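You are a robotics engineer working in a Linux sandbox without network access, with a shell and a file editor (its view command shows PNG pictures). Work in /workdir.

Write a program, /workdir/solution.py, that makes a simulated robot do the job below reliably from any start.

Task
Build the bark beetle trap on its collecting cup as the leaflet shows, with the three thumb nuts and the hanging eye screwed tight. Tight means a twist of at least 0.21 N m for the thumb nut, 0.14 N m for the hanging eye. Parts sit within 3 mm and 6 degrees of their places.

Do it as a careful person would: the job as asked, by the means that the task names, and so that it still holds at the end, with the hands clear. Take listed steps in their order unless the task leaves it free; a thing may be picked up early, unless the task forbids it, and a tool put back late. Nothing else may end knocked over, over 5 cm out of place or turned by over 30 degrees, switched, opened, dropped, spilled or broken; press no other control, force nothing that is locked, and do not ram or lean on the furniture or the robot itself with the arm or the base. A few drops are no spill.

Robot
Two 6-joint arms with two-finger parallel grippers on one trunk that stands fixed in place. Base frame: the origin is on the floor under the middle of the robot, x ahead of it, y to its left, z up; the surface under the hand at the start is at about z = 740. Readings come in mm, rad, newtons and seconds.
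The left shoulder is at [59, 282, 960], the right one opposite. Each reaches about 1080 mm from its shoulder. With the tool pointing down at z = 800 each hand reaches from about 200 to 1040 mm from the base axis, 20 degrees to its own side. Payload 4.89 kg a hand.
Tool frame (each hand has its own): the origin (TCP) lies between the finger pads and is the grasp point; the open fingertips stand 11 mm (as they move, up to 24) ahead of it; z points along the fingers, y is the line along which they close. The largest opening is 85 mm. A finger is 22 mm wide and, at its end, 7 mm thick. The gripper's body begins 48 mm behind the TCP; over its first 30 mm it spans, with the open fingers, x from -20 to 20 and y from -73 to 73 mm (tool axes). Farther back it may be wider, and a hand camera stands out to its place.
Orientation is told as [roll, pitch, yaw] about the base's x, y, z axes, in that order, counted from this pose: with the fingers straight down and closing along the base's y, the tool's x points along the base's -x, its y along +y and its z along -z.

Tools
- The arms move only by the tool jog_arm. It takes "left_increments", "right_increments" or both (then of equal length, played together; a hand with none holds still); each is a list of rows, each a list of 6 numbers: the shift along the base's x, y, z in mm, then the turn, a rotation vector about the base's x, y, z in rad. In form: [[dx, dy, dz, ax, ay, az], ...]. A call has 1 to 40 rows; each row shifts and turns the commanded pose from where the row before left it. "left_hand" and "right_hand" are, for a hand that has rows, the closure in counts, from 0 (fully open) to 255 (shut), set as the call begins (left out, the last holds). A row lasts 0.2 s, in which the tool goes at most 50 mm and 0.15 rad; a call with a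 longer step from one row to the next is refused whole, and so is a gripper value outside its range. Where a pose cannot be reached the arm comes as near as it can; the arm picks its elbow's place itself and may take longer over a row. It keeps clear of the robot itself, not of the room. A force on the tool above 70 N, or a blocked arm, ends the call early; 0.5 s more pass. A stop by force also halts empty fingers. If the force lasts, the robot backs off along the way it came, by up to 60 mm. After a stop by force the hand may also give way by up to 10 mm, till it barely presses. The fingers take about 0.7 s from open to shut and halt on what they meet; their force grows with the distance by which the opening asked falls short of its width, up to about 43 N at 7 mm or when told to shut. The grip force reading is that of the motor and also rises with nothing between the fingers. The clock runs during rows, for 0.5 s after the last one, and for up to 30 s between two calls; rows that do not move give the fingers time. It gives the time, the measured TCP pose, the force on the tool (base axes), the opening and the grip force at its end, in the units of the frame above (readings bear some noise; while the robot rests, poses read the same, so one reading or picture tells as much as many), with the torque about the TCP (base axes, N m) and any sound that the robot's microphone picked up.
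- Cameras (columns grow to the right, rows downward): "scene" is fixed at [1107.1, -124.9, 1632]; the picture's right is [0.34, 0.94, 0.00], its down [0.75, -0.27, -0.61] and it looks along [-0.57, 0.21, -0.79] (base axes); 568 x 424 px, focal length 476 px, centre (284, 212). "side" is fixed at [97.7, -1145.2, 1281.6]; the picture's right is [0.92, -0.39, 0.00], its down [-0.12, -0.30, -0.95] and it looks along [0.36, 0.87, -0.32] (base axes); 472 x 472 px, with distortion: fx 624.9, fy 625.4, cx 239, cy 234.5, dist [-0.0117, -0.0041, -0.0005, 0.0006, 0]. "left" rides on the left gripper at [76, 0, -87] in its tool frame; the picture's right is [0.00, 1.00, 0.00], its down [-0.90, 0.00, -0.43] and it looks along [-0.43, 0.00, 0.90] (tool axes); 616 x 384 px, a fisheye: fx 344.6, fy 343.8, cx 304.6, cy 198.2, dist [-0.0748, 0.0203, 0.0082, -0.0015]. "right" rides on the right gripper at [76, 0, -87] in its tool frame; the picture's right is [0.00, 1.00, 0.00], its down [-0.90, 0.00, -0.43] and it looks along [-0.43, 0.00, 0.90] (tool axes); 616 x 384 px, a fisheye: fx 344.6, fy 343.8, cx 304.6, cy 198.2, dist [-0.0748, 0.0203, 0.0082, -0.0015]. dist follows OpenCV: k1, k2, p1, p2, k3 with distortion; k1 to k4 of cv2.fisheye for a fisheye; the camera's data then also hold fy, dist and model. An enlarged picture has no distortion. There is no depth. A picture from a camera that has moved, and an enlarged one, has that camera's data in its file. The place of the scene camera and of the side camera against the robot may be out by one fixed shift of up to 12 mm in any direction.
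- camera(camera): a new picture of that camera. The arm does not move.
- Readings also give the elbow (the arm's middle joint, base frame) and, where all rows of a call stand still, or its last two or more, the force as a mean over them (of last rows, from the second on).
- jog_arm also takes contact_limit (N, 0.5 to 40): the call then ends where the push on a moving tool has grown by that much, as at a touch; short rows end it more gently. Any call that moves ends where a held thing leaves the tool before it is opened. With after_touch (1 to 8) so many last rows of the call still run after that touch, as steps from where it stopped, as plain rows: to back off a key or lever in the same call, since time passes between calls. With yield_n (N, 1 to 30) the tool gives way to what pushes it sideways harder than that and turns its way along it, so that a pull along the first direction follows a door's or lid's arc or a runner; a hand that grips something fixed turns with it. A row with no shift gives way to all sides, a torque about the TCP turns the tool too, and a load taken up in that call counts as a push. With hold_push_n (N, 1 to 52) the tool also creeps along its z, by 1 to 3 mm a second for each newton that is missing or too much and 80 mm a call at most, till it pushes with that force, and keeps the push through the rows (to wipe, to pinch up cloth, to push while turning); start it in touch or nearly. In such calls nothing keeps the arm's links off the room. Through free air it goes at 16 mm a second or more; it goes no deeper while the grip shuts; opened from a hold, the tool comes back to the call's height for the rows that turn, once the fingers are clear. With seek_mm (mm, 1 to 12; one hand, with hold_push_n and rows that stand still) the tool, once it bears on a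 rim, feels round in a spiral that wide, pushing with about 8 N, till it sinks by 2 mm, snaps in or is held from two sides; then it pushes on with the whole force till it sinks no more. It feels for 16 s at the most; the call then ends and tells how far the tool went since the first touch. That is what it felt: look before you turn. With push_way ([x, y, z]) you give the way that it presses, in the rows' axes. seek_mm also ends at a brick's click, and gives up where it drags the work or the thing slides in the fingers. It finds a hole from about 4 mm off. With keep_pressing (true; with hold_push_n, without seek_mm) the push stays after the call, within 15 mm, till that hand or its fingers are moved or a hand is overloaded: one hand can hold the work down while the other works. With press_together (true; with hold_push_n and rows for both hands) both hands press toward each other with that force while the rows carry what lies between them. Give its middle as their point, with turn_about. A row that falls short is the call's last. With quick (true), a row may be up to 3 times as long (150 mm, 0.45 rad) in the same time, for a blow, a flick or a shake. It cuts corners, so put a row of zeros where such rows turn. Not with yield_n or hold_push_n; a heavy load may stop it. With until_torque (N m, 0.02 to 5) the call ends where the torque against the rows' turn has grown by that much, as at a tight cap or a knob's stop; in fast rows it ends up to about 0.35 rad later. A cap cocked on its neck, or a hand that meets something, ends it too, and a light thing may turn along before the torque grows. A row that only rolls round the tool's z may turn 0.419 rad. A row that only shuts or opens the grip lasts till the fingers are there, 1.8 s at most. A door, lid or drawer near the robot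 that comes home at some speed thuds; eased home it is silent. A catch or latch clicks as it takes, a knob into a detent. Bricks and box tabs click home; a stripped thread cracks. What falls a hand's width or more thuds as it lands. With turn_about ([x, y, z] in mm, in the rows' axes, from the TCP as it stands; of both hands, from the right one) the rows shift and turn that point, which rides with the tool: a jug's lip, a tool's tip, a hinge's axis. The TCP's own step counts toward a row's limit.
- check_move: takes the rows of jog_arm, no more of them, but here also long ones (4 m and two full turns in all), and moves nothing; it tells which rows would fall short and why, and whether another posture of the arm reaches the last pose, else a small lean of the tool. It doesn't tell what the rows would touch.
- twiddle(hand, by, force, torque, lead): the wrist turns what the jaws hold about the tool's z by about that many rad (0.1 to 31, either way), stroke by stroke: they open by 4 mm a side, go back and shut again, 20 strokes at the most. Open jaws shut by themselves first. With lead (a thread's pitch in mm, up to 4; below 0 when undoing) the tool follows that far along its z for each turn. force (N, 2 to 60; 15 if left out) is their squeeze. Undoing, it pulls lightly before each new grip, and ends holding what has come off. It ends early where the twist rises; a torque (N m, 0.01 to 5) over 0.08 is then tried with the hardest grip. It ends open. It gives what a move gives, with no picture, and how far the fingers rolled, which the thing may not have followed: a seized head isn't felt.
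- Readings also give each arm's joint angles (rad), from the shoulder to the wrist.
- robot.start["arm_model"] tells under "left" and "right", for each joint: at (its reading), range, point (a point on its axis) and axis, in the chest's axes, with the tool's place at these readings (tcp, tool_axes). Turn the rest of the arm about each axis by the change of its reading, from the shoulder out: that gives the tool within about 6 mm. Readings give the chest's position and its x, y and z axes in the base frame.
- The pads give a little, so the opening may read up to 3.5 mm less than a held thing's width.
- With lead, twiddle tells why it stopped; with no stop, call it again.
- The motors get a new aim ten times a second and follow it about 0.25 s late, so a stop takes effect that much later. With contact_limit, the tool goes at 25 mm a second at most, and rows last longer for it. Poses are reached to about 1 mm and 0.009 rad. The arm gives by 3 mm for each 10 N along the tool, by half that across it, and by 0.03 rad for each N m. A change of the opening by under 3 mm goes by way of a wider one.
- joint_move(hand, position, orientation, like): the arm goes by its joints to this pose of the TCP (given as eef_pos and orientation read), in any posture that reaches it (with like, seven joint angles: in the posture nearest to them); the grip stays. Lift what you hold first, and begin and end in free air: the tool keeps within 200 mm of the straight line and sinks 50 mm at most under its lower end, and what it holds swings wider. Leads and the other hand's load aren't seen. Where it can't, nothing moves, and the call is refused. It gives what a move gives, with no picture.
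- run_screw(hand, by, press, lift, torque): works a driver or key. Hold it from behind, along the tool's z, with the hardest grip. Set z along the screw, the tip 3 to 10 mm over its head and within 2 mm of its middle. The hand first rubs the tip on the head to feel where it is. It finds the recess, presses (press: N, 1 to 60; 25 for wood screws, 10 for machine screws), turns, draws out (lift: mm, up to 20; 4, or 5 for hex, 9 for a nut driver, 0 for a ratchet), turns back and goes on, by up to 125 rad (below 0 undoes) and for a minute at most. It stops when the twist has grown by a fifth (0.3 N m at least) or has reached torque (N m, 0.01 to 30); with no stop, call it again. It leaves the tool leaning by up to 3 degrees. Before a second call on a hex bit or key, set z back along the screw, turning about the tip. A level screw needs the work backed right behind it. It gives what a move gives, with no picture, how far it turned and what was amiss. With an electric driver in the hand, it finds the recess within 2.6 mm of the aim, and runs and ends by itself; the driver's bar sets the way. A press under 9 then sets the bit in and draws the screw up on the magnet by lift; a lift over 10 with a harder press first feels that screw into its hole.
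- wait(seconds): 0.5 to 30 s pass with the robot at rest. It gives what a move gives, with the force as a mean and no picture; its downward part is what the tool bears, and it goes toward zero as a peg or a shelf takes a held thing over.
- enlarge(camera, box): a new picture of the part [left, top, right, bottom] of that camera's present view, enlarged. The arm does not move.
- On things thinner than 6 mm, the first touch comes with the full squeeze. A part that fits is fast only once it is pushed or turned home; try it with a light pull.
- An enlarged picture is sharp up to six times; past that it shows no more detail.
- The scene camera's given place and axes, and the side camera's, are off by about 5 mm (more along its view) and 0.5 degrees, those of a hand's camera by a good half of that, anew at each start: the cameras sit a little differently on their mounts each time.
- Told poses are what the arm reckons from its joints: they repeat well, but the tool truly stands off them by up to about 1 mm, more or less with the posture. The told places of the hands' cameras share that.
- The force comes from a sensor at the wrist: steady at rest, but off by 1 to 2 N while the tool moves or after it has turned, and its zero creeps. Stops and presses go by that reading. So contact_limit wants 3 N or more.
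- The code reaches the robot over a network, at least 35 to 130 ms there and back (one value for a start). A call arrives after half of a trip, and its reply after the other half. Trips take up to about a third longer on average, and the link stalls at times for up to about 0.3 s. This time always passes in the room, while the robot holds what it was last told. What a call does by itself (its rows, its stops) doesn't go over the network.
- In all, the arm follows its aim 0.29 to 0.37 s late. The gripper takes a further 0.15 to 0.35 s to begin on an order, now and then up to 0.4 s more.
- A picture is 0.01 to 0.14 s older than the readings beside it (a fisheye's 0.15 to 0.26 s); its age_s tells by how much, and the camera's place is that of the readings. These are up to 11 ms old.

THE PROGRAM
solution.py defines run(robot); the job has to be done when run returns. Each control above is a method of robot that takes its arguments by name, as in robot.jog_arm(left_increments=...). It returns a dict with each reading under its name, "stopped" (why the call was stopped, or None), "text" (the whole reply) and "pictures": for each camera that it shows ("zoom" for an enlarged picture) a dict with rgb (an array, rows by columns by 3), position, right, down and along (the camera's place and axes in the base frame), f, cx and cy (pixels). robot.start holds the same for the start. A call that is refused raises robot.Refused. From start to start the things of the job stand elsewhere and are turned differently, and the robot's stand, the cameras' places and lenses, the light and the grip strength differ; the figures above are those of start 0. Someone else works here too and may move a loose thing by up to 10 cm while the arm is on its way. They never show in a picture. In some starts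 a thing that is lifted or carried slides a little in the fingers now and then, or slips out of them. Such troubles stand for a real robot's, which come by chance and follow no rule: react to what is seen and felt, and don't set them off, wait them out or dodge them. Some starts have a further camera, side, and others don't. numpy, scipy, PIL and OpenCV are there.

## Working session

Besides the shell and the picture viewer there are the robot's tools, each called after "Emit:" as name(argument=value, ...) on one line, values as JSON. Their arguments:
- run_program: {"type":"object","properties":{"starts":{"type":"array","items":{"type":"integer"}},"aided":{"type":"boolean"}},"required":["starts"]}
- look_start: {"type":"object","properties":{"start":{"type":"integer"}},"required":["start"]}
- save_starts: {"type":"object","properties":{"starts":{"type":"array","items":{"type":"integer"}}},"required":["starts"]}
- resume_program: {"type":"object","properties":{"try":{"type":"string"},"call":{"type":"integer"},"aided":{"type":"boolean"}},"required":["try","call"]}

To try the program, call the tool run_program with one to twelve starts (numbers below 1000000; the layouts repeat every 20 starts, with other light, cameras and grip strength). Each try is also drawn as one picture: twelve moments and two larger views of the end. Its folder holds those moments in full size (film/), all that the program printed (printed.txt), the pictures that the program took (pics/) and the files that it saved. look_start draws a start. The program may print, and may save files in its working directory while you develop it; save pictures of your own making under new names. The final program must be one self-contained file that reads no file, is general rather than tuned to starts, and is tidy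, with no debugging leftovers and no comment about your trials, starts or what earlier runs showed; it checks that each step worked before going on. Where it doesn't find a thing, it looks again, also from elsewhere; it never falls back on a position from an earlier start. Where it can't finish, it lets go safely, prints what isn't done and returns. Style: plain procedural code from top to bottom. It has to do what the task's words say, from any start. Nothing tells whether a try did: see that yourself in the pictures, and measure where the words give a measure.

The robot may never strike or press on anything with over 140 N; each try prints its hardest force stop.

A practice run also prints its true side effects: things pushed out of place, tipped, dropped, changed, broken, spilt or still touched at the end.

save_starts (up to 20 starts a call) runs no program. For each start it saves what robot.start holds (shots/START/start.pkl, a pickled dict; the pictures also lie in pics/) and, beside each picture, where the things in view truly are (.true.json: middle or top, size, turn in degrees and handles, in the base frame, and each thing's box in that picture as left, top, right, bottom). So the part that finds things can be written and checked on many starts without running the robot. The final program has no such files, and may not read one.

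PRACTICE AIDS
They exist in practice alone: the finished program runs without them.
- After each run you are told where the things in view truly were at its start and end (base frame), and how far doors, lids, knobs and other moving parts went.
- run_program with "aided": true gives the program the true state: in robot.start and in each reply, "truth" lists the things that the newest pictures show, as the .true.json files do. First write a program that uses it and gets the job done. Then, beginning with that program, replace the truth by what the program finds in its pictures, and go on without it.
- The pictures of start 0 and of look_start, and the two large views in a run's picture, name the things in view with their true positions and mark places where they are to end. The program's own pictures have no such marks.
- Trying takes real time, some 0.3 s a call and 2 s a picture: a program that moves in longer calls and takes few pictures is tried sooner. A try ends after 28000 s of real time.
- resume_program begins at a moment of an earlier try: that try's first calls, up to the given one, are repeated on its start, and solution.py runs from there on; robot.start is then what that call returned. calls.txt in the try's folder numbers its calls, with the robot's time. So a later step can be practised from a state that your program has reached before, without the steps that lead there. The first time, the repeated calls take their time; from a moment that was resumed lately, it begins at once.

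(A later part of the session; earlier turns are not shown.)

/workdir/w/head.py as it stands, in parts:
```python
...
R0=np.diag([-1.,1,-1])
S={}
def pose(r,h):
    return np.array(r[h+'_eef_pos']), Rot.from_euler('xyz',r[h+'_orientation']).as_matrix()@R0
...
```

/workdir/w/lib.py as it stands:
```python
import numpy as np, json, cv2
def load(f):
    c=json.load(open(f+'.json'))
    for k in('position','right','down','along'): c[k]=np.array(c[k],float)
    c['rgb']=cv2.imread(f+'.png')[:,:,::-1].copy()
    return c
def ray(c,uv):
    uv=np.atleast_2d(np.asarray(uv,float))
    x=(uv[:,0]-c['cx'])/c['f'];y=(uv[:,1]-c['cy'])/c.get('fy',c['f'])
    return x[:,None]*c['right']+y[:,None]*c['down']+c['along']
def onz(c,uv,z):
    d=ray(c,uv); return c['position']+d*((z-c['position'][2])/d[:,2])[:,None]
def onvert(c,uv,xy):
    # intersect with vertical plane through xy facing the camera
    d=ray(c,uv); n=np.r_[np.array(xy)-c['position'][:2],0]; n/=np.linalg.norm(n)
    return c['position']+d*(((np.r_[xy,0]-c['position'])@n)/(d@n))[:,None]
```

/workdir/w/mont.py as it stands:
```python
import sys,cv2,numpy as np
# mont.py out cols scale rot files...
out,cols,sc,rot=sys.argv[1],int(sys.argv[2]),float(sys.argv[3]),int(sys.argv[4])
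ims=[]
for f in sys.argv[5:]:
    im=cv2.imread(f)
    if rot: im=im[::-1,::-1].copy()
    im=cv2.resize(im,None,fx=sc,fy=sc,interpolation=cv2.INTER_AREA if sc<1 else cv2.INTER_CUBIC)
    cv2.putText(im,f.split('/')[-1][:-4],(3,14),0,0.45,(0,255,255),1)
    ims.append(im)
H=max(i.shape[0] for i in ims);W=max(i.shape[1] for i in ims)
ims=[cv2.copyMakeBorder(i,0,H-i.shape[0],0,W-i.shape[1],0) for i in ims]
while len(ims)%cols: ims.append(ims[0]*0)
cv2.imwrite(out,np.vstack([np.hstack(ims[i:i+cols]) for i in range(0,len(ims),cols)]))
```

Emit:
run_program(starts=[0], aided=true)

```text
start 0: the program ran to its end; ended at 147 s after 149 calls; force stops 0; side effects: none; picture: runs/006_start0/film.png
truly, at the start (base frame, mm): collecting cup middle [593.0, 102.0, 868.0], turned -85.0 degrees; trap funnel middle [469.0, 496.0, 772.0], turned -59.0 degrees; trap funnel middle [434.0, 286.0, 772.0], turned -1.0 degrees; trap funnel middle [642.0, 316.0, 772.0], turned -59.0 degrees; short spacer middle [373.0, -271.0, 760.0], turned -12.0 degrees; short spacer middle [533.0, -344.0, 760.0], turned -145.0 degrees; short spacer middle [700.0, -222.0, 760.0], turned 40.0 degrees; short spacer middle [718.0, 90.0, 760.0], turned -171.0 degrees; short spacer middle [385.0, -212.0, 760.0], turned -143.0 degrees; short spacer middle [697.0, -42.0, 760.0], turned 12.0 degrees; long spacer middle [650.0, -125.0, 769.0], turned 139.0 degrees; long spacer middle [471.0, 138.0, 765.0], turned -16.0 degrees; long spacer middle [651.0, -43.0, 769.0], turned 111.0 degrees; drain sieve middle [457.0, -243.0, 756.0], turned -90.0 degrees; lure holder middle [480.0, -93.0, 755.0], turned -90.0 degrees; lure vial middle [442.0, -347.0, 760.0], turned -11.0 degrees
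truly, at the end (base frame, mm): collecting cup middle [593.0, 102.0, 868.0], turned -85.0 degrees; trap funnel middle [469.0, 496.0, 772.0], turned -59.0 degrees; trap funnel middle [434.0, 286.0, 772.0], turned -1.0 degrees; trap funnel middle [642.0, 316.0, 772.0], turned -59.0 degrees; short spacer middle [373.0, -271.0, 760.0], turned -12.0 degrees; short spacer middle [533.0, -344.0, 760.0], turned -145.0 degrees; short spacer middle [700.0, -222.0, 760.0], turned 40.0 degrees; short spacer middle [718.0, 90.0, 760.0], turned -171.0 degrees; short spacer middle [385.0, -212.0, 760.0], turned -143.0 degrees; short spacer middle [697.0, -42.0, 760.0], turned 12.0 degrees; long spacer middle [650.0, -125.0, 769.0], turned 139.0 degrees; long spacer middle [471.0, 138.0, 765.0], turned -16.0 degrees; long spacer middle [651.0, -43.0, 769.0], turned 111.0 degrees; drain sieve middle [457.0, -243.0, 756.0], turned -90.0 degrees; lure holder middle [480.0, -93.0, 755.0], turned -90.0 degrees; lure vial middle [442.0, -347.0, 760.0], turned -11.0 degrees
right [560.0, -300.0, 1000.0] [0, 0, 0] -> [559.7, -300.4, 999.8] [-0.002, 0.004, 0.002] [0.3, -0.9, -0.6] 14.8 None
79.90392851829529 148
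```

```bash
cd /workdir; python3 -c "
import numpy as np
np.set_printoptions(linewidth=300,suppress=True)
L=np.load('runs/006_start0/log.npy')
for ax in (0,1,2,3,5):
    M=L[L[:,0]==ax]; k=1 if ax<3 else 1000
    print(ax,' '.join('%.1f:%.1f'%(a*k,(b-[560,-300,1000,0,0,0][ax])*k) for a,b in M[:,[1,2+ax]]))
print(L[:36:2,1:])
"
```

```text
0 0.2:-0.3 0.4:0.4 0.6:0.3 0.8:0.3 1.0:0.3 1.2:1.3 1.4:1.3 1.6:1.3 1.8:2.0 2.0:2.1 2.2:2.1 2.4:2.1 2.6:2.1 2.8:2.1 3.0:3.3 3.2:3.2 3.4:3.4 3.6:3.4 3.4:3.4 3.2:3.4 3.0:3.4 2.8:3.4 2.6:2.5 2.4:2.5 2.2:2.5 2.0:2.5 1.8:1.6 1.6:1.6 1.4:1.6 1.2:1.6 1.0:1.6 0.8:0.9 0.6:0.9 0.4:0.9 0.2:0.9 0.0:-0.2
1 0.2:0.5 0.4:0.5 0.6:0.5 0.8:0.5 1.0:1.4 1.2:1.5 1.4:1.5 1.6:1.5 1.8:1.5 2.0:1.5 2.2:2.2 2.4:2.2 2.6:2.2 2.8:2.7 3.0:2.7 3.2:3.4 3.4:3.4 3.6:3.4 3.4:3.4 3.2:3.4 3.0:3.4 2.8:2.8 2.6:2.8 2.4:2.8 2.2:2.8 2.0:2.8 1.8:1.2 1.6:1.2 1.4:1.2 1.2:1.2 1.0:1.2 0.8:1.2 0.6:0.3 0.4:0.3 0.2:0.3 0.0:0.3
2 0.2:0.6 0.4:0.5 0.6:0.6 0.8:0.5 1.0:1.5 1.2:1.5 1.4:1.5 1.6:1.5 1.8:1.5 2.0:2.4 2.2:2.4 2.4:2.4 2.6:2.4 2.8:2.4 2.6:2.4 2.4:2.4 2.2:2.4 2.0:2.4 1.8:2.4 1.6:1.6 1.4:1.6 1.2:1.6 1.0:1.6 0.8:1.6 0.6:0.4 0.4:0.4 0.2:0.4 0.0:0.4
3 2.0:-2.0 4.0:7.0 6.0:5.0 8.0:7.0 10.0:7.0 12.0:7.0 14.0:14.0 16.0:14.0 18.0:14.0 20.0:14.0 22.0:14.0 24.0:26.0 22.0:26.0 20.0:26.0 18.0:14.0 16.0:14.0 14.0:14.0 12.0:14.0 10.0:7.0 8.0:7.0 6.0:7.0 4.0:7.0 2.0:7.0 0.0:-2.0
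5 2.0:2.0 4.0:2.0 6.0:2.0 8.0:11.0 10.0:11.0 12.0:11.0 14.0:11.0 16.0:11.0 18.0:19.0 20.0:19.0 22.0:19.0 24.0:19.0 22.0:19.0 20.0:19.0 18.0:19.0 16.0:19.0 14.0:19.0 12.0:10.0 10.0:10.0 8.0:10.0 6.0:10.0 4.0:2.0 2.0:2.0 0.0:2.0
[[   0.2    559.7   -300.4    999.9     -0.002    0.004    0.002   -0.028    0.073    0.       1.866    1.937    1.573   -0.028   -0.      -0.     960.   ]
 [   0.6    560.3   -300.3   1000.3     -0.002    0.004    0.002   -0.028    0.075    0.       1.864    1.937    1.573   -0.028   -0.      -0.     960.   ]
 [   1.     560.3   -300.3   1000.3     -0.002    0.004    0.002   -0.028    0.075    0.       1.864    1.937    1.573   -0.028   -0.      -0.     960.   ]
 [   1.4    561.3   -299.8   1000.4     -0.002    0.004    0.002   -0.026    0.077    0.       1.862    1.936    1.573   -0.028   -0.      -0.     960.   ]
 [   1.8    562.    -300.3   1000.6     -0.002    0.004    0.002   -0.028    0.079    0.       1.859    1.936    1.573   -0.028   -0.      -0.     960.   ]
 [   2.2    562.1   -300.3   1000.6     -0.002    0.004    0.002   -0.028    0.079    0.       1.859    1.936    1.573   -0.028   -0.      -0.     960.   ]
 [   2.6    562.1   -300.3   1000.6     -0.002    0.004    0.002   -0.028    0.079    0.       1.859    1.936    1.573   -0.028   -0.      -0.     960.   ]
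 [   3.     563.3   -300.6   1000.2     -0.002    0.004    0.002   -0.028    0.082    0.       1.857    1.936    1.573   -0.03    -0.      -0.     960.   ]
 [   3.4    563.4   -299.5   1000.3     -0.002    0.004    0.002   -0.026    0.082    0.       1.855    1.936    1.573   -0.026   -0.      -0.     960.   ]
 [   3.4    563.4   -299.5   1000.3     -0.002    0.004    0.002   -0.026    0.082    0.       1.855    1.936    1.573   -0.028   -0.      -0.     960.   ]
 [   3.     563.4   -299.5   1000.3     -0.002    0.004    0.002   -0.026    0.082    0.       1.855    1.936    1.573   -0.028   -0.      -0.     960.   ]
 [   2.6    562.5   -300.1   1000.4     -0.002    0.004    0.002   -0.026    0.08     0.       1.859    1.936    1.573   -0.028   -0.      -0.     960.   ]
 [   2.2    562.5   -300.    1000.3     -0.002    0.004    0.002   -0.026    0.08     0.       1.859    1.936    1.573   -0.028   -0.      -0.     960.   ]
 [   1.8    561.6   -299.6   1000.3     -0.002    0.004    0.002   -0.026    0.079    0.       1.861    1.936    1.573   -0.028   -0.      -0.     960.   ]
 [   1.4    561.6   -299.7   1000.2     -0.002    0.004    0.002   -0.026    0.079    0.       1.861    1.936    1.573   -0.028   -0.      -0.     960.   ]
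 [   1.     561.6   -299.7   1000.3     -0.002    0.004    0.002   -0.026    0.079    0.       1.861    1.936    1.573   -0.028   -0.      -0.     960.   ]
 [   0.6    560.9   -299.9   1000.2     -0.002    0.004    0.002   -0.026    0.077    0.       1.862    1.936    1.573   -0.028   -0.      -0.     960.   ]
 [   0.2    560.9   -299.9   1000.2     -0.002    0.004    0.002   -0.026    0.077    0.       1.862    1.936    1.573   -0.028   -0.      -0.     960.   ]]
```

```bash
cd /workdir && cat > w/t.py <<'E'
import sys; sys.path.insert(0,'w')
from lib import *
np.set_printoptions(precision=1,suppress=True)
def tri(L):
    A=np.zeros((3,3));b=np.zeros(3)
    for c,uv in L:
        d=ray(c,uv)[0];d/=np.linalg.norm(d);M=np.eye(3)-np.outer(d,d);A+=M;b+=M@c['position']
    return np.linalg.solve(A,b)
sc=load('shots/0/pics/000_scene');sd=load('shots/0/pics/000_side')
print('leaflet top left',tri([(sc,[345,329]),(sd,[351,153])]))
c=load('runs/005_start0/pics/005_zoom')
for n,uv in dict(tip=[993,131],padtop=[993,219],camA=[822,359],camB=[795,408],camC=[838,430],camD=[862,378],boxA=[1050,357],boxB=[1103,366],boxC=[1103,439],brk=[916,422],brk2=[916,446],base=[918,402],palm=[958,270],link=[963,240]).items():
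    d=ray(c,np.array(uv)-[616,0])[0]; P=c['position']+d*(-295-c['position'][1])/d[1]; print(n,np.array([560-P[0],1000-P[2]]))
c=load('runs/005_start0/pics/007_zoom')
for n,uv in dict(tipin=[1510,143],tipout=[1497,143],fin=[1485,157],fin2=[1484,220],kn=[1453,240],kn2=[1402,328],palm=[1524,291],palm2=[1512,287],otherin=[1540,143]).items():
    d=ray(c,np.array(uv)-[1232,0])[0]; P=c['position']+d*(-295-c['position'][1])/d[1]; print(n,np.array([560-P[0],1000-P[2]]))
E
python3 w/t.py
```

```text
leaflet top left [873.6  51.  997.7]
tip [ 2.2 27.7]
padtop [  1.8 -11.9]
camA [ 83.9 -78.4]
camB [  97.9 -102.7]
camC [  77.2 -113.9]
camD [ 64.8 -87.8]
boxA [-26.4 -77.5]
boxB [-52.3 -82. ]
boxC [ -53.6 -118.7]
brk [  38.8 -109.9]
brk2 [  38.9 -122.1]
base [ 37.7 -99.8]
palm [ 18.2 -35.7]
link [ 15.8 -21.6]
tipin [ 9.2 26.1]
tipout [15.7 26.1]
fin [21.7 19.3]
fin2 [ 22.3 -11.6]
kn [ 38.1 -21.6]
kn2 [ 65.2 -67. ]
palm [  1.6 -47.7]
palm2 [  7.8 -45.6]
otherin [-5.7 26.1]
```

```bash
cd /workdir && cp w/head.py solution.py; cat >> solution.py <<'E'
def go2(T):
    D={}
    for h,(p,rpy) in T.items():
        p0,Ra=pose(S['r'],h)
        Rb=Rot.from_euler('xyz',rpy).as_matrix()@R0
        D[h]=np.r_[np.array(p)-p0,Rot.from_matrix(Rb@Ra.T).as_rotvec()]
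    n=int(max(max(np.linalg.norm(d[:3])/45,np.linalg.norm(d[3:])/0.14) for d in D.values()))+1
    r=S['r']=S['robot'].jog_arm(**{h+'_increments':[list(d/n)]*n+[[0]*6]*2 for h,d in D.items()})
    for h,(p,rpy) in T.items():
        if np.linalg.norm(np.array(p)-r[h+'_eef_pos'])>3 or r['stopped']: print(h,p,r[h+'_eef_pos'],r['stopped'])
def run(robot):
    S.update(r=robot.start,robot=robot)
    go2({h:(robot.start[h+'_eef_pos'][:2]+[1090],[0,0,0]) for h in('left','right')})
    for x,y in ((450,0),(640,0),(830,0),(830,250),(640,250),(450,250)):
        go2({'left':([x+55,150+y,1080],[0,.22,0]),'right':([x+55,-330+y,1080],[0,.22,0])})
        robot.camera(camera='left');robot.camera(camera='right')
E
```

```text
(no output)
```

Emit:
run_program(starts=[0,1,2,3,4,5,6,7,8,9], aided=true)

```text
start 0: the program ran to its end; ended at 15 s after 19 calls; force stops 0; side effects: none; picture: runs/007_start0/film.png
truly, at the start (base frame, mm): collecting cup middle [593.0, 102.0, 868.0], turned -85.0 degrees; trap funnel middle [469.0, 496.0, 772.0], turned -59.0 degrees; trap funnel middle [434.0, 286.0, 772.0], turned -1.0 degrees; trap funnel middle [642.0, 316.0, 772.0], turned -59.0 degrees; short spacer middle [373.0, -271.0, 760.0], turned -12.0 degrees; short spacer middle [533.0, -344.0, 760.0], turned -145.0 degrees; short spacer middle [700.0, -222.0, 760.0], turned 40.0 degrees; short spacer middle [718.0, 90.0, 760.0], turned -171.0 degrees; short spacer middle [385.0, -212.0, 760.0], turned -143.0 degrees; short spacer middle [697.0, -42.0, 760.0], turned 12.0 degrees; long spacer middle [650.0, -125.0, 769.0], turned 139.0 degrees; long spacer middle [471.0, 138.0, 765.0], turned -16.0 degrees; long spacer middle [651.0, -43.0, 769.0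], turned 111.0 degrees; drain sieve middle [457.0, -243.0, 756.0], turned -90.0 degrees; lure holder middle [480.0, -93.0, 755.0], turned -90.0 degrees; lure vial middle [442.0, -347.0, 760.0], turned -11.0 degrees
truly, at the end (base frame, mm): collecting cup middle [593.0, 102.0, 868.0], turned -85.0 degrees; trap funnel middle [469.0, 496.0, 772.0], turned -59.0 degrees; trap funnel middle [434.0, 286.0, 772.0], turned -1.0 degrees; trap funnel middle [642.0, 316.0, 772.0], turned -59.0 degrees; short spacer middle [373.0, -271.0, 760.0], turned -12.0 degrees; short spacer middle [533.0, -344.0, 760.0], turned -145.0 degrees; short spacer middle [700.0, -222.0, 760.0], turned 40.0 degrees; short spacer middle [718.0, 90.0, 760.0], turned -171.0 degrees; short spacer middle [385.0, -212.0, 760.0], turned -143.0 degrees; short spacer middle [697.0, -42.0, 760.0], turned 12.0 degrees; long spacer middle [650.0, -125.0, 769.0], turned 139.0 degrees; long spacer middle [471.0, 138.0, 765.0], turned -16.0 degrees; long spacer middle [651.0, -43.0, 769.0], turned 111.0 degrees; drain sieve middle [457.0, -243.0, 756.0], turned -90.0 degrees; lure holder middle [480.0, -93.0, 755.0], turned -90.0 degrees; lure vial middle [442.0, -347.0, 760.0], turned -11.0 degrees
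left [885, 150, 1080] [797.8, 150.4, 1078.7] None
right [885, -330, 1080] [808.9, -330.0, 1079.7] None
left [885, 400, 1080] [817.5, 213.6, 1078.5] None
right [885, -80, 1080] [827.1, -265.8, 1079.9] None

start 1: the program ran to its end; ended at 14 s after 19 calls; force stops 0; side effects: none; picture: runs/007_start1/film.png
truly, at the start (base frame, mm): collecting cup middle [527.0, 1.0, 868.0], turned 85.0 degrees; trap funnel middle [470.0, 403.0, 772.0], turned 54.0 degrees; trap funnel middle [455.0, 192.0, 772.0], turned 151.0 degrees; trap funnel middle [697.0, 212.0, 772.0], turned -60.0 degrees; short spacer middle [806.0, 68.0, 760.0], turned 54.0 degrees; short spacer middle [429.0, -274.0, 760.0], turned 148.0 degrees; short spacer middle [753.0, -261.0, 760.0], turned 17.0 degrees; short spacer middle [704.0, -358.0, 764.0], turned 150.0 degrees; short spacer middle [695.0, -253.0, 764.0], turned -23.0 degrees; short spacer middle [577.0, -450.0, 760.0], turned 158.0 degrees; long spacer middle [669.0, -414.0, 765.0], turned -35.0 degrees; long spacer middle [635.0, -87.0, 765.0], turned 29.0 degrees; long spacer middle [420.0, -22.0, 765.0], turned 77.0 degrees; drain sieve middle [495.0, -358.0, 756.0], turned -136.0 degrees; lure holder middle [530.0, -193.0, 755.0], turned -90.0 degrees; lure vial middle [675.0, -17.0, 760.0], turned -78.0 degrees
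truly, at the end (base frame, mm): collecting cup middle [527.0, 1.0, 868.0], turned 85.0 degrees; trap funnel middle [470.0, 403.0, 772.0], turned 54.0 degrees; trap funnel middle [455.0, 192.0, 772.0], turned 151.0 degrees; trap funnel middle [697.0, 212.0, 772.0], turned -60.0 degrees; short spacer middle [806.0, 68.0, 760.0], turned 54.0 degrees; short spacer middle [429.0, -274.0, 760.0], turned 148.0 degrees; short spacer middle [753.0, -261.0, 760.0], turned 17.0 degrees; short spacer middle [704.0, -358.0, 764.0], turned 150.0 degrees; short spacer middle [695.0, -253.0, 764.0], turned -23.0 degrees; short spacer middle [577.0, -450.0, 760.0], turned 158.0 degrees; long spacer middle [669.0, -414.0, 765.0], turned -35.0 degrees; long spacer middle [635.0, -87.0, 765.0], turned 29.0 degrees; long spacer middle [420.0, -22.0, 765.0], turned 77.0 degrees; drain sieve middle [495.0, -358.0, 756.0], turned -136.0 degrees; lure holder middle [530.0, -193.0, 755.0], turned -90.0 degrees; lure vial middle [675.0, -17.0, 760.0], turned -78.0 degrees
left [885, 150, 1080] [796.7, 150.6, 1079.9] None
right [885, -330, 1080] [808.9, -329.4, 1080.4] None
left [885, 400, 1080] [816.5, 213.7, 1078.2] None
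right [885, -80, 1080] [827.1, -265.9, 1079.4] None

start 2: the program ran to its end; ended at 14 s after 19 calls; force stops 0; side effects: none; picture: runs/007_start2/film.png
truly, at the start (base frame, mm): collecting cup middle [763.0, 54.0, 868.0], turned -89.0 degrees; trap funnel middle [649.0, 501.0, 772.0], turned -85.0 degrees; trap funnel middle [673.0, 283.0, 772.0], turned -61.0 degrees; trap funnel middle [843.0, 270.0, 772.0], turned -61.0 degrees; short spacer middle [875.0, 106.0, 760.0], turned -112.0 degrees; short spacer middle [637.0, 96.0, 760.0], turned 148.0 degrees; short spacer middle [577.0, -245.0, 760.0], turned 24.0 degrees; short spacer middle [876.0, -390.0, 760.0], turned -96.0 degrees; short spacer middle [748.0, -383.0, 760.0], turned 180.0 degrees; short spacer middle [836.0, -385.0, 760.0], turned -3.0 degrees; long spacer middle [887.0, -220.0, 765.0], turned -157.0 degrees; long spacer middle [857.0, -343.0, 769.0], turned 138.0 degrees; long spacer middle [887.0, -33.0, 765.0], turned -100.0 degrees; drain sieve middle [657.0, -293.0, 756.0], turned -90.0 degrees; lure holder middle [699.0, -132.0, 755.0], turned -78.0 degrees; lure vial middle [564.0, -107.0, 760.0], turned 100.0 degrees
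truly, at the end (base frame, mm): collecting cup middle [763.0, 54.0, 868.0], turned -89.0 degrees; trap funnel middle [649.0, 501.0, 772.0], turned -85.0 degrees; trap funnel middle [673.0, 283.0, 772.0], turned -61.0 degrees; trap funnel middle [843.0, 270.0, 772.0], turned -61.0 degrees; short spacer middle [875.0, 106.0, 760.0], turned -112.0 degrees; short spacer middle [637.0, 96.0, 760.0], turned 148.0 degrees; short spacer middle [577.0, -245.0, 760.0], turned 24.0 degrees; short spacer middle [876.0, -390.0, 760.0], turned -96.0 degrees; short spacer middle [748.0, -383.0, 760.0], turned 180.0 degrees; short spacer middle [836.0, -385.0, 760.0], turned -3.0 degrees; long spacer middle [887.0, -220.0, 765.0], turned -157.0 degrees; long spacer middle [857.0, -343.0, 769.0], turned 138.0 degrees; long spacer middle [887.0, -33.0, 765.0], turned -100.0 degrees; drain sieve middle [657.0, -293.0, 756.0], turned -90.0 degrees; lure holder middle [699.0, -132.0, 755.0], turned -78.0 degrees; lure vial middle [564.0, -107.0, 760.0], turned 100.0 degrees
left [885, 150, 1080] [797.5, 150.6, 1079.3] None
right [885, -330, 1080] [808.1, -330.2, 1080.3] None
left [885, 400, 1080] [817.5, 213.8, 1078.6] None
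right [885, -80, 1080] [826.7, -267.4, 1079.6] None

start 3: the program ran to its end; ended at 13 s after 19 calls; force stops 0; side effects: none; picture: runs/007_start3/film.png
truly, at the start (base frame, mm): collecting cup middle [548.0, 10.0, 868.0], turned -91.0 degrees; trap funnel middle [467.0, 395.0, 772.0], turned -62.0 degrees; trap funnel middle [414.0, 185.0, 772.0], turned 101.0 degrees; trap funnel middle [630.0, 205.0, 772.0], turned -62.0 degrees; short spacer middle [356.0, -289.0, 760.0], turned 84.0 degrees; short spacer middle [702.0, -397.0, 760.0], turned 54.0 degrees; short spacer middle [524.0, -445.0, 760.0], turned 111.0 degrees; short spacer middle [689.0, -49.0, 760.0], turned -145.0 degrees; short spacer middle [563.0, -451.0, 760.0], turned -18.0 degrees; short spacer middle [689.0, -190.0, 760.0], turned -153.0 degrees; long spacer middle [438.0, 37.0, 765.0], turned -143.0 degrees; long spacer middle [604.0, -462.0, 765.0], turned -122.0 degrees; long spacer middle [392.0, -438.0, 765.0], turned 179.0 degrees; drain sieve middle [457.0, -343.0, 756.0], turned -90.0 degrees; lure holder middle [481.0, -193.0, 755.0], turned -90.0 degrees; lure vial middle [482.0, -440.0, 760.0], turned 58.0 degrees
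truly, at the end (base frame, mm): collecting cup middle [548.0, 10.0, 868.0], turned -91.0 degrees; trap funnel middle [467.0, 395.0, 772.0], turned -62.0 degrees; trap funnel middle [414.0, 185.0, 772.0], turned 101.0 degrees; trap funnel middle [630.0, 205.0, 772.0], turned -62.0 degrees; short spacer middle [356.0, -289.0, 760.0], turned 84.0 degrees; short spacer middle [702.0, -397.0, 760.0], turned 54.0 degrees; short spacer middle [524.0, -445.0, 760.0], turned 111.0 degrees; short spacer middle [689.0, -49.0, 760.0], turned -145.0 degrees; short spacer middle [563.0, -451.0, 760.0], turned -18.0 degrees; short spacer middle [689.0, -190.0, 760.0], turned -153.0 degrees; long spacer middle [438.0, 37.0, 765.0], turned -143.0 degrees; long spacer middle [604.0, -462.0, 765.0], turned -122.0 degrees; long spacer middle [392.0, -438.0, 765.0], turned 179.0 degrees; drain sieve middle [457.0, -343.0, 756.0], turned -90.0 degrees; lure holder middle [481.0, -193.0, 755.0], turned -90.0 degrees; lure vial middle [482.0, -440.0, 760.0], turned 58.0 degrees
left [885, 150, 1080] [796.3, 150.2, 1079.3] None
right [885, -330, 1080] [809.6, -330.4, 1080.6] None
left [885, 400, 1080] [816.3, 213.0, 1078.8] None
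right [885, -80, 1080] [827.4, -267.1, 1080.2] None

start 4: the program ran to its end; ended at 14 s after 19 calls; force stops 0; side effects: none; picture: runs/007_start4/film.png
truly, at the start (base frame, mm): collecting cup middle [791.0, 64.0, 868.0], turned -1.0 degrees; trap funnel middle [685.0, 467.0, 772.0], turned -63.0 degrees; trap funnel middle [675.0, 295.0, 772.0], turned -63.0 degrees; trap funnel middle [844.0, 275.0, 772.0], turned -63.0 degrees; short spacer middle [631.0, 27.0, 760.0], turned 123.0 degrees; short spacer middle [947.0, 148.0, 760.0], turned -150.0 degrees; short spacer middle [677.0, 74.0, 760.0], turned 5.0 degrees; short spacer middle [826.0, -225.0, 764.0], turned -180.0 degrees; short spacer middle [792.0, -295.0, 764.0], turned -39.0 degrees; short spacer middle [790.0, -242.0, 764.0], turned -127.0 degrees; long spacer middle [901.0, 25.0, 765.0], turned -90.0 degrees; long spacer middle [905.0, -260.0, 765.0], turned 96.0 degrees; long spacer middle [570.0, -365.0, 765.0], turned 175.0 degrees; drain sieve middle [657.0, -293.0, 756.0], turned -90.0 degrees; lure holder middle [681.0, -143.0, 755.0], turned -90.0 degrees; lure vial middle [736.0, -399.0, 760.0], turned 180.0 degrees
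truly, at the end (base frame, mm): collecting cup middle [791.0, 64.0, 868.0], turned -1.0 degrees; trap funnel middle [685.0, 467.0, 772.0], turned -63.0 degrees; trap funnel middle [675.0, 295.0, 772.0], turned -63.0 degrees; trap funnel middle [844.0, 275.0, 772.0], turned -63.0 degrees; short spacer middle [631.0, 27.0, 760.0], turned 123.0 degrees; short spacer middle [947.0, 148.0, 760.0], turned -150.0 degrees; short spacer middle [677.0, 74.0, 760.0], turned 5.0 degrees; short spacer middle [826.0, -225.0, 764.0], turned -180.0 degrees; short spacer middle [792.0, -295.0, 764.0], turned -39.0 degrees; short spacer middle [790.0, -242.0, 764.0], turned -127.0 degrees; long spacer middle [901.0, 25.0, 765.0], turned -90.0 degrees; long spacer middle [905.0, -260.0, 765.0], turned 96.0 degrees; long spacer middle [570.0, -365.0, 765.0], turned 175.0 degrees; drain sieve middle [657.0, -293.0, 756.0], turned -90.0 degrees; lure holder middle [681.0, -143.0, 755.0], turned -90.0 degrees; lure vial middle [736.0, -399.0, 760.0], turned 180.0 degrees
left [885, 150, 1080] [795.6, 150.1, 1078.9] None
right [885, -330, 1080] [809.3, -330.1, 1080.2] None
left [885, 400, 1080] [816.6, 213.6, 1078.6] None
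right [885, -80, 1080] [827.5, -266.9, 1080.1] None

start 5: the program ran to its end; ended at 15 s after 19 calls; force stops 0; side effects: none; picture: runs/007_start5/film.png
truly, at the start (base frame, mm): collecting cup middle [681.0, -19.0, 868.0], turned 3.0 degrees; trap funnel middle [634.0, 405.0, 772.0], turned -65.0 degrees; trap funnel middle [620.0, 233.0, 772.0], turned -65.0 degrees; trap funnel middle [788.0, 209.0, 772.0], turned -65.0 degrees; short spacer middle [811.0, 11.0, 760.0], turned -154.0 degrees; short spacer middle [710.0, -301.0, 764.0], turned 119.0 degrees; short spacer middle [535.0, 45.0, 760.0], turned -26.0 degrees; short spacer middle [516.0, -169.0, 760.0], turned -110.0 degrees; short spacer middle [859.0, -376.0, 760.0], turned -37.0 degrees; short spacer middle [518.0, -345.0, 747.0], turned 87.0 degrees; long spacer middle [513.0, -227.0, 765.0], turned -45.0 degrees; long spacer middle [885.0, 49.0, 765.0], turned 58.0 degrees; long spacer middle [692.0, -433.0, 765.0], turned 166.0 degrees; drain sieve middle [607.0, -343.0, 756.0], turned -90.0 degrees; lure holder middle [631.0, -193.0, 755.0], turned -90.0 degrees; lure vial middle [535.0, -73.0, 760.0], turned -87.0 degrees
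truly, at the end (base frame, mm): collecting cup middle [681.0, -19.0, 868.0], turned 3.0 degrees; trap funnel middle [634.0, 405.0, 772.0], turned -65.0 degrees; trap funnel middle [620.0, 233.0, 772.0], turned -65.0 degrees; trap funnel middle [788.0, 209.0, 772.0], turned -65.0 degrees; short spacer middle [811.0, 11.0, 760.0], turned -154.0 degrees; short spacer middle [710.0, -301.0, 764.0], turned 119.0 degrees; short spacer middle [535.0, 45.0, 760.0], turned -26.0 degrees; short spacer middle [516.0, -169.0, 760.0], turned -110.0 degrees; short spacer middle [859.0, -376.0, 760.0], turned -37.0 degrees; short spacer middle [518.0, -345.0, 747.0], turned 87.0 degrees; long spacer middle [513.0, -227.0, 765.0], turned -45.0 degrees; long spacer middle [885.0, 49.0, 765.0], turned 58.0 degrees; long spacer middle [692.0, -433.0, 765.0], turned 166.0 degrees; drain sieve middle [607.0, -343.0, 756.0], turned -90.0 degrees; lure holder middle [631.0, -193.0, 755.0], turned -90.0 degrees; lure vial middle [535.0, -73.0, 760.0], turned -87.0 degrees
left [885, 150, 1080] [795.4, 150.2, 1079.8] None
right [885, -330, 1080] [808.6, -330.5, 1079.7] None
left [885, 400, 1080] [815.8, 213.3, 1078.6] None
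right [885, -80, 1080] [827.3, -264.6, 1079.7] None

start 6: the program ran to its end; ended at 13 s after 19 calls; force stops 0; side effects: none; picture: runs/007_start6/film.png
truly, at the start (base frame, mm): collecting cup middle [583.0, 49.0, 868.0], turned -76.0 degrees; trap funnel middle [490.0, 460.0, 772.0], turned -59.0 degrees; trap funnel middle [442.0, 276.0, 772.0], turned 5.0 degrees; trap funnel middle [715.0, 245.0, 772.0], turned -7.0 degrees; short spacer middle [708.0, -66.0, 760.0], turned -47.0 degrees; short spacer middle [710.0, -123.0, 760.0], turned 175.0 degrees; short spacer middle [694.0, -11.0, 760.0], turned -5.0 degrees; short spacer middle [583.0, -269.0, 764.0], turned -36.0 degrees; short spacer middle [656.0, -182.0, 764.0], turned -108.0 degrees; short spacer middle [618.0, -75.0, 764.0], turned 100.0 degrees; long spacer middle [601.0, -337.0, 769.0], turned -143.0 degrees; long spacer middle [702.0, -356.0, 765.0], turned -81.0 degrees; long spacer middle [383.0, -119.0, 765.0], turned -12.0 degrees; drain sieve middle [442.0, -287.0, 756.0], turned -81.0 degrees; lure holder middle [481.0, -143.0, 755.0], turned -90.0 degrees; lure vial middle [420.0, 78.0, 760.0], turned -28.0 degrees
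truly, at the end (base frame, mm): collecting cup middle [583.0, 49.0, 868.0], turned -76.0 degrees; trap funnel middle [490.0, 460.0, 772.0], turned -59.0 degrees; trap funnel middle [442.0, 276.0, 772.0], turned 5.0 degrees; trap funnel middle [715.0, 245.0, 772.0], turned -7.0 degrees; short spacer middle [708.0, -66.0, 760.0], turned -47.0 degrees; short spacer middle [710.0, -123.0, 760.0], turned 175.0 degrees; short spacer middle [694.0, -11.0, 760.0], turned -5.0 degrees; short spacer middle [583.0, -269.0, 764.0], turned -36.0 degrees; short spacer middle [656.0, -182.0, 764.0], turned -108.0 degrees; short spacer middle [618.0, -75.0, 764.0], turned 100.0 degrees; long spacer middle [601.0, -337.0, 769.0], turned -143.0 degrees; long spacer middle [702.0, -356.0, 765.0], turned -81.0 degrees; long spacer middle [383.0, -119.0, 765.0], turned -12.0 degrees; drain sieve middle [442.0, -287.0, 756.0], turned -81.0 degrees; lure holder middle [481.0, -143.0, 755.0], turned -90.0 degrees; lure vial middle [420.0, 78.0, 760.0], turned -28.0 degrees
left [885, 150, 1080] [797.1, 150.4, 1079.9] None
right [885, -330, 1080] [808.9, -330.2, 1081.0] None
left [885, 400, 1080] [817.3, 214.0, 1078.3] None
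right [885, -80, 1080] [827.4, -267.6, 1079.6] None

start 7: the program ran to its end; ended at 14 s after 19 calls; force stops 0; side effects: none; picture: runs/007_start7/film.png
truly, at the start (base frame, mm): collecting cup middle [531.0, 17.0, 868.0], turned -15.0 degrees; trap funnel middle [472.0, 401.0, 772.0], turned -60.0 degrees; trap funnel middle [403.0, 206.0, 772.0], turned 165.0 degrees; trap funnel middle [667.0, 211.0, 772.0], turned 93.0 degrees; short spacer middle [626.0, -203.0, 764.0], turned 85.0 degrees; short spacer middle [694.0, -247.0, 760.0], turned -130.0 degrees; short spacer middle [669.0, 7.0, 760.0], turned -9.0 degrees; short spacer middle [539.0, -454.0, 760.0], turned -25.0 degrees; short spacer middle [603.0, -289.0, 764.0], turned -95.0 degrees; short spacer middle [578.0, -417.0, 760.0], turned 64.0 degrees; long spacer middle [732.0, 88.0, 765.0], turned -169.0 degrees; long spacer middle [374.0, -396.0, 765.0], turned 70.0 degrees; long spacer middle [635.0, -92.0, 765.0], turned 114.0 degrees; drain sieve middle [457.0, -343.0, 756.0], turned -90.0 degrees; lure holder middle [481.0, -193.0, 755.0], turned -90.0 degrees; lure vial middle [676.0, -463.0, 760.0], turned -113.0 degrees
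truly, at the end (base frame, mm): collecting cup middle [531.0, 17.0, 868.0], turned -15.0 degrees; trap funnel middle [472.0, 401.0, 772.0], turned -60.0 degrees; trap funnel middle [403.0, 206.0, 772.0], turned 165.0 degrees; trap funnel middle [667.0, 211.0, 772.0], turned 93.0 degrees; short spacer middle [626.0, -203.0, 764.0], turned 85.0 degrees; short spacer middle [694.0, -247.0, 760.0], turned -130.0 degrees; short spacer middle [669.0, 7.0, 760.0], turned -9.0 degrees; short spacer middle [539.0, -454.0, 760.0], turned -25.0 degrees; short spacer middle [603.0, -289.0, 764.0], turned -95.0 degrees; short spacer middle [578.0, -417.0, 760.0], turned 64.0 degrees; long spacer middle [732.0, 88.0, 765.0], turned -169.0 degrees; long spacer middle [374.0, -396.0, 765.0], turned 70.0 degrees; long spacer middle [635.0, -92.0, 765.0], turned 114.0 degrees; drain sieve middle [457.0, -343.0, 756.0], turned -90.0 degrees; lure holder middle [481.0, -193.0, 755.0], turned -90.0 degrees; lure vial middle [676.0, -463.0, 760.0], turned -113.0 degrees
left [885, 150, 1080] [798.1, 150.3, 1079.8] None
right [885, -330, 1080] [809.1, -330.1, 1080.8] None
left [885, 400, 1080] [817.5, 214.2, 1078.0] None
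right [885, -80, 1080] [827.1, -264.9, 1079.5] None

start 8: the program ran to its end; ended at 16 s after 19 calls; force stops 0; side effects: none; picture: runs/007_start8/film.png
truly, at the start (base frame, mm): collecting cup middle [555.0, 18.0, 868.0], turned -9.0 degrees; trap funnel middle [576.0, 406.0, 772.0], turned -62.0 degrees; trap funnel middle [569.0, 234.0, 772.0], turned -62.0 degrees; trap funnel middle [738.0, 217.0, 772.0], turned -62.0 degrees; short spacer middle [720.0, 32.0, 760.0], turned -122.0 degrees; short spacer middle [643.0, -393.0, 764.0], turned 64.0 degrees; short spacer middle [679.0, -447.0, 760.0], turned -172.0 degrees; short spacer middle [690.0, -212.0, 764.0], turned -127.0 degrees; short spacer middle [713.0, -27.0, 760.0], turned 173.0 degrees; short spacer middle [797.0, -447.0, 760.0], turned 113.0 degrees; long spacer middle [459.0, -182.0, 765.0], turned -166.0 degrees; long spacer middle [534.0, -88.0, 765.0], turned 161.0 degrees; long spacer middle [727.0, -432.0, 765.0], turned -179.0 degrees; drain sieve middle [557.0, -343.0, 756.0], turned -90.0 degrees; lure holder middle [580.0, -193.0, 755.0], turned -90.0 degrees; lure vial middle [780.0, -28.0, 760.0], turned -166.0 degrees
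truly, at the end (base frame, mm): collecting cup middle [555.0, 18.0, 868.0], turned -9.0 degrees; trap funnel middle [576.0, 406.0, 772.0], turned -62.0 degrees; trap funnel middle [569.0, 234.0, 772.0], turned -62.0 degrees; trap funnel middle [738.0, 217.0, 772.0], turned -62.0 degrees; short spacer middle [720.0, 32.0, 760.0], turned -122.0 degrees; short spacer middle [643.0, -393.0, 764.0], turned 64.0 degrees; short spacer middle [679.0, -447.0, 760.0], turned -172.0 degrees; short spacer middle [690.0, -212.0, 764.0], turned -127.0 degrees; short spacer middle [713.0, -27.0, 760.0], turned 173.0 degrees; short spacer middle [797.0, -447.0, 760.0], turned 113.0 degrees; long spacer middle [459.0, -182.0, 765.0], turned -166.0 degrees; long spacer middle [534.0, -88.0, 765.0], turned 161.0 degrees; long spacer middle [727.0, -432.0, 765.0], turned -179.0 degrees; drain sieve middle [557.0, -343.0, 756.0], turned -90.0 degrees; lure holder middle [580.0, -193.0, 755.0], turned -90.0 degrees; lure vial middle [780.0, -28.0, 760.0], turned -166.0 degrees
left [885, 150, 1080] [798.0, 150.1, 1078.9] None
right [885, -330, 1080] [808.5, -330.6, 1080.1] None
left [885, 400, 1080] [817.8, 212.9, 1078.1] None
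right [885, -80, 1080] [826.9, -266.5, 1079.5] None

start 9: the program ran to its end; ended at 14 s after 19 calls; force stops 0; side effects: none; picture: runs/007_start9/film.png
truly, at the start (base frame, mm): collecting cup middle [729.0, 59.0, 868.0], turned -118.0 degrees; trap funnel middle [693.0, 475.0, 772.0], turned -66.0 degrees; trap funnel middle [674.0, 303.0, 772.0], turned -66.0 degrees; trap funnel middle [841.0, 275.0, 772.0], turned -66.0 degrees; short spacer middle [881.0, 137.0, 760.0], turned -101.0 degrees; short spacer middle [740.0, -337.0, 764.0], turned -166.0 degrees; short spacer middle [727.0, -384.0, 760.0], turned 58.0 degrees; short spacer middle [849.0, 15.0, 760.0], turned 176.0 degrees; short spacer middle [900.0, -161.0, 760.0], turned 143.0 degrees; short spacer middle [768.0, -169.0, 764.0], turned -131.0 degrees; long spacer middle [922.0, 109.0, 765.0], turned 50.0 degrees; long spacer middle [590.0, 29.0, 765.0], turned 70.0 degrees; long spacer middle [674.0, -387.0, 765.0], turned -40.0 degrees; drain sieve middle [657.0, -293.0, 756.0], turned -90.0 degrees; lure holder middle [680.0, -143.0, 755.0], turned -90.0 degrees; lure vial middle [785.0, -393.0, 760.0], turned -2.0 degrees
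truly, at the end (base frame, mm): collecting cup middle [729.0, 59.0, 868.0], turned -118.0 degrees; trap funnel middle [693.0, 475.0, 772.0], turned -66.0 degrees; trap funnel middle [674.0, 303.0, 772.0], turned -66.0 degrees; trap funnel middle [841.0, 275.0, 772.0], turned -66.0 degrees; short spacer middle [881.0, 137.0, 760.0], turned -101.0 degrees; short spacer middle [740.0, -337.0, 764.0], turned -166.0 degrees; short spacer middle [727.0, -384.0, 760.0], turned 58.0 degrees; short spacer middle [849.0, 15.0, 760.0], turned 176.0 degrees; short spacer middle [900.0, -161.0, 760.0], turned 143.0 degrees; short spacer middle [768.0, -169.0, 764.0], turned -131.0 degrees; long spacer middle [922.0, 109.0, 765.0], turned 50.0 degrees; long spacer middle [590.0, 29.0, 765.0], turned 70.0 degrees; long spacer middle [674.0, -387.0, 765.0], turned -40.0 degrees; drain sieve middle [657.0, -293.0, 756.0], turned -90.0 degrees; lure holder middle [680.0, -143.0, 755.0], turned -90.0 degrees; lure vial middle [785.0, -393.0, 760.0], turned -2.0 degrees
left [885, 150, 1080] [797.1, 150.8, 1079.6] None
right [885, -330, 1080] [808.2, -330.2, 1080.3] None
left [885, 400, 1080] [818.0, 215.0, 1078.4] None
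right [885, -80, 1080] [826.8, -267.4, 1079.7] None
```

```bash
cd /workdir; ls runs/007_start4/pics | tr '\n' ' '; python3 w/mont.py w/a.png 3 1 1 $(for s in 1 2 3 4 5 6 7 8 9; do echo runs/007_start$s/pics/007_right.png; done)
```

```text
000_left.json 000_left.png 000_right.json 000_right.png 000_scene.json 000_scene.png 000_side.json 000_side.png 003_left.json 003_left.png 004_right.json 004_right.png 007_left.json 007_left.png 008_right.json 008_right.png 010_left.json 010_left.png 011_right.json 011_right.png 013_left.json 013_left.png 014_right.json 014_right.png 017_left.json 017_left.png 018_right.json 018_right.png 020_left.json 020_left.png 021_right.json 021_right.png [ WARN:0@0.012] global loadsave.cpp:275 findDecoder imread_('runs/007_start1/pics/007_right.png'): can't open/read file: check file path/integrity
Traceback (most recent call last):
  File "/workdir/w/mont.py", line 7, in <module>
    if rot: im=im[::-1,::-1].copy()
               ~~^^^^^^^^^^^
TypeError: 'NoneType' object is not subscriptable
```

View /workdir/w/a.png

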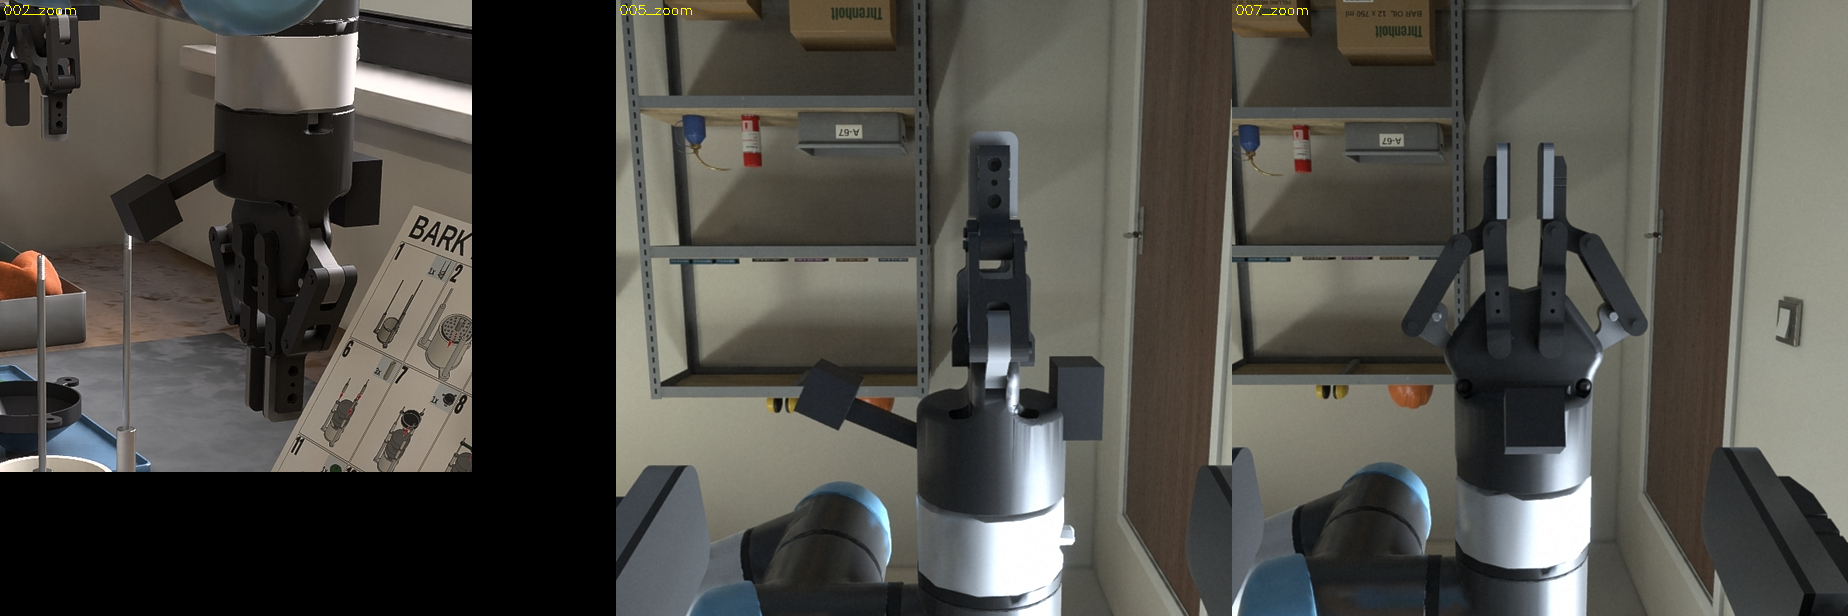

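```bash
cd /workdir; rm w/a.png; python3 w/mont.py w/a.png 3 1 1 $(for s in 1 2 3 4 5 6 7 8 9; do ls runs/007_start$s/pics/*_right.png | sed -n 3p; done)
```

```text
(no output)
```

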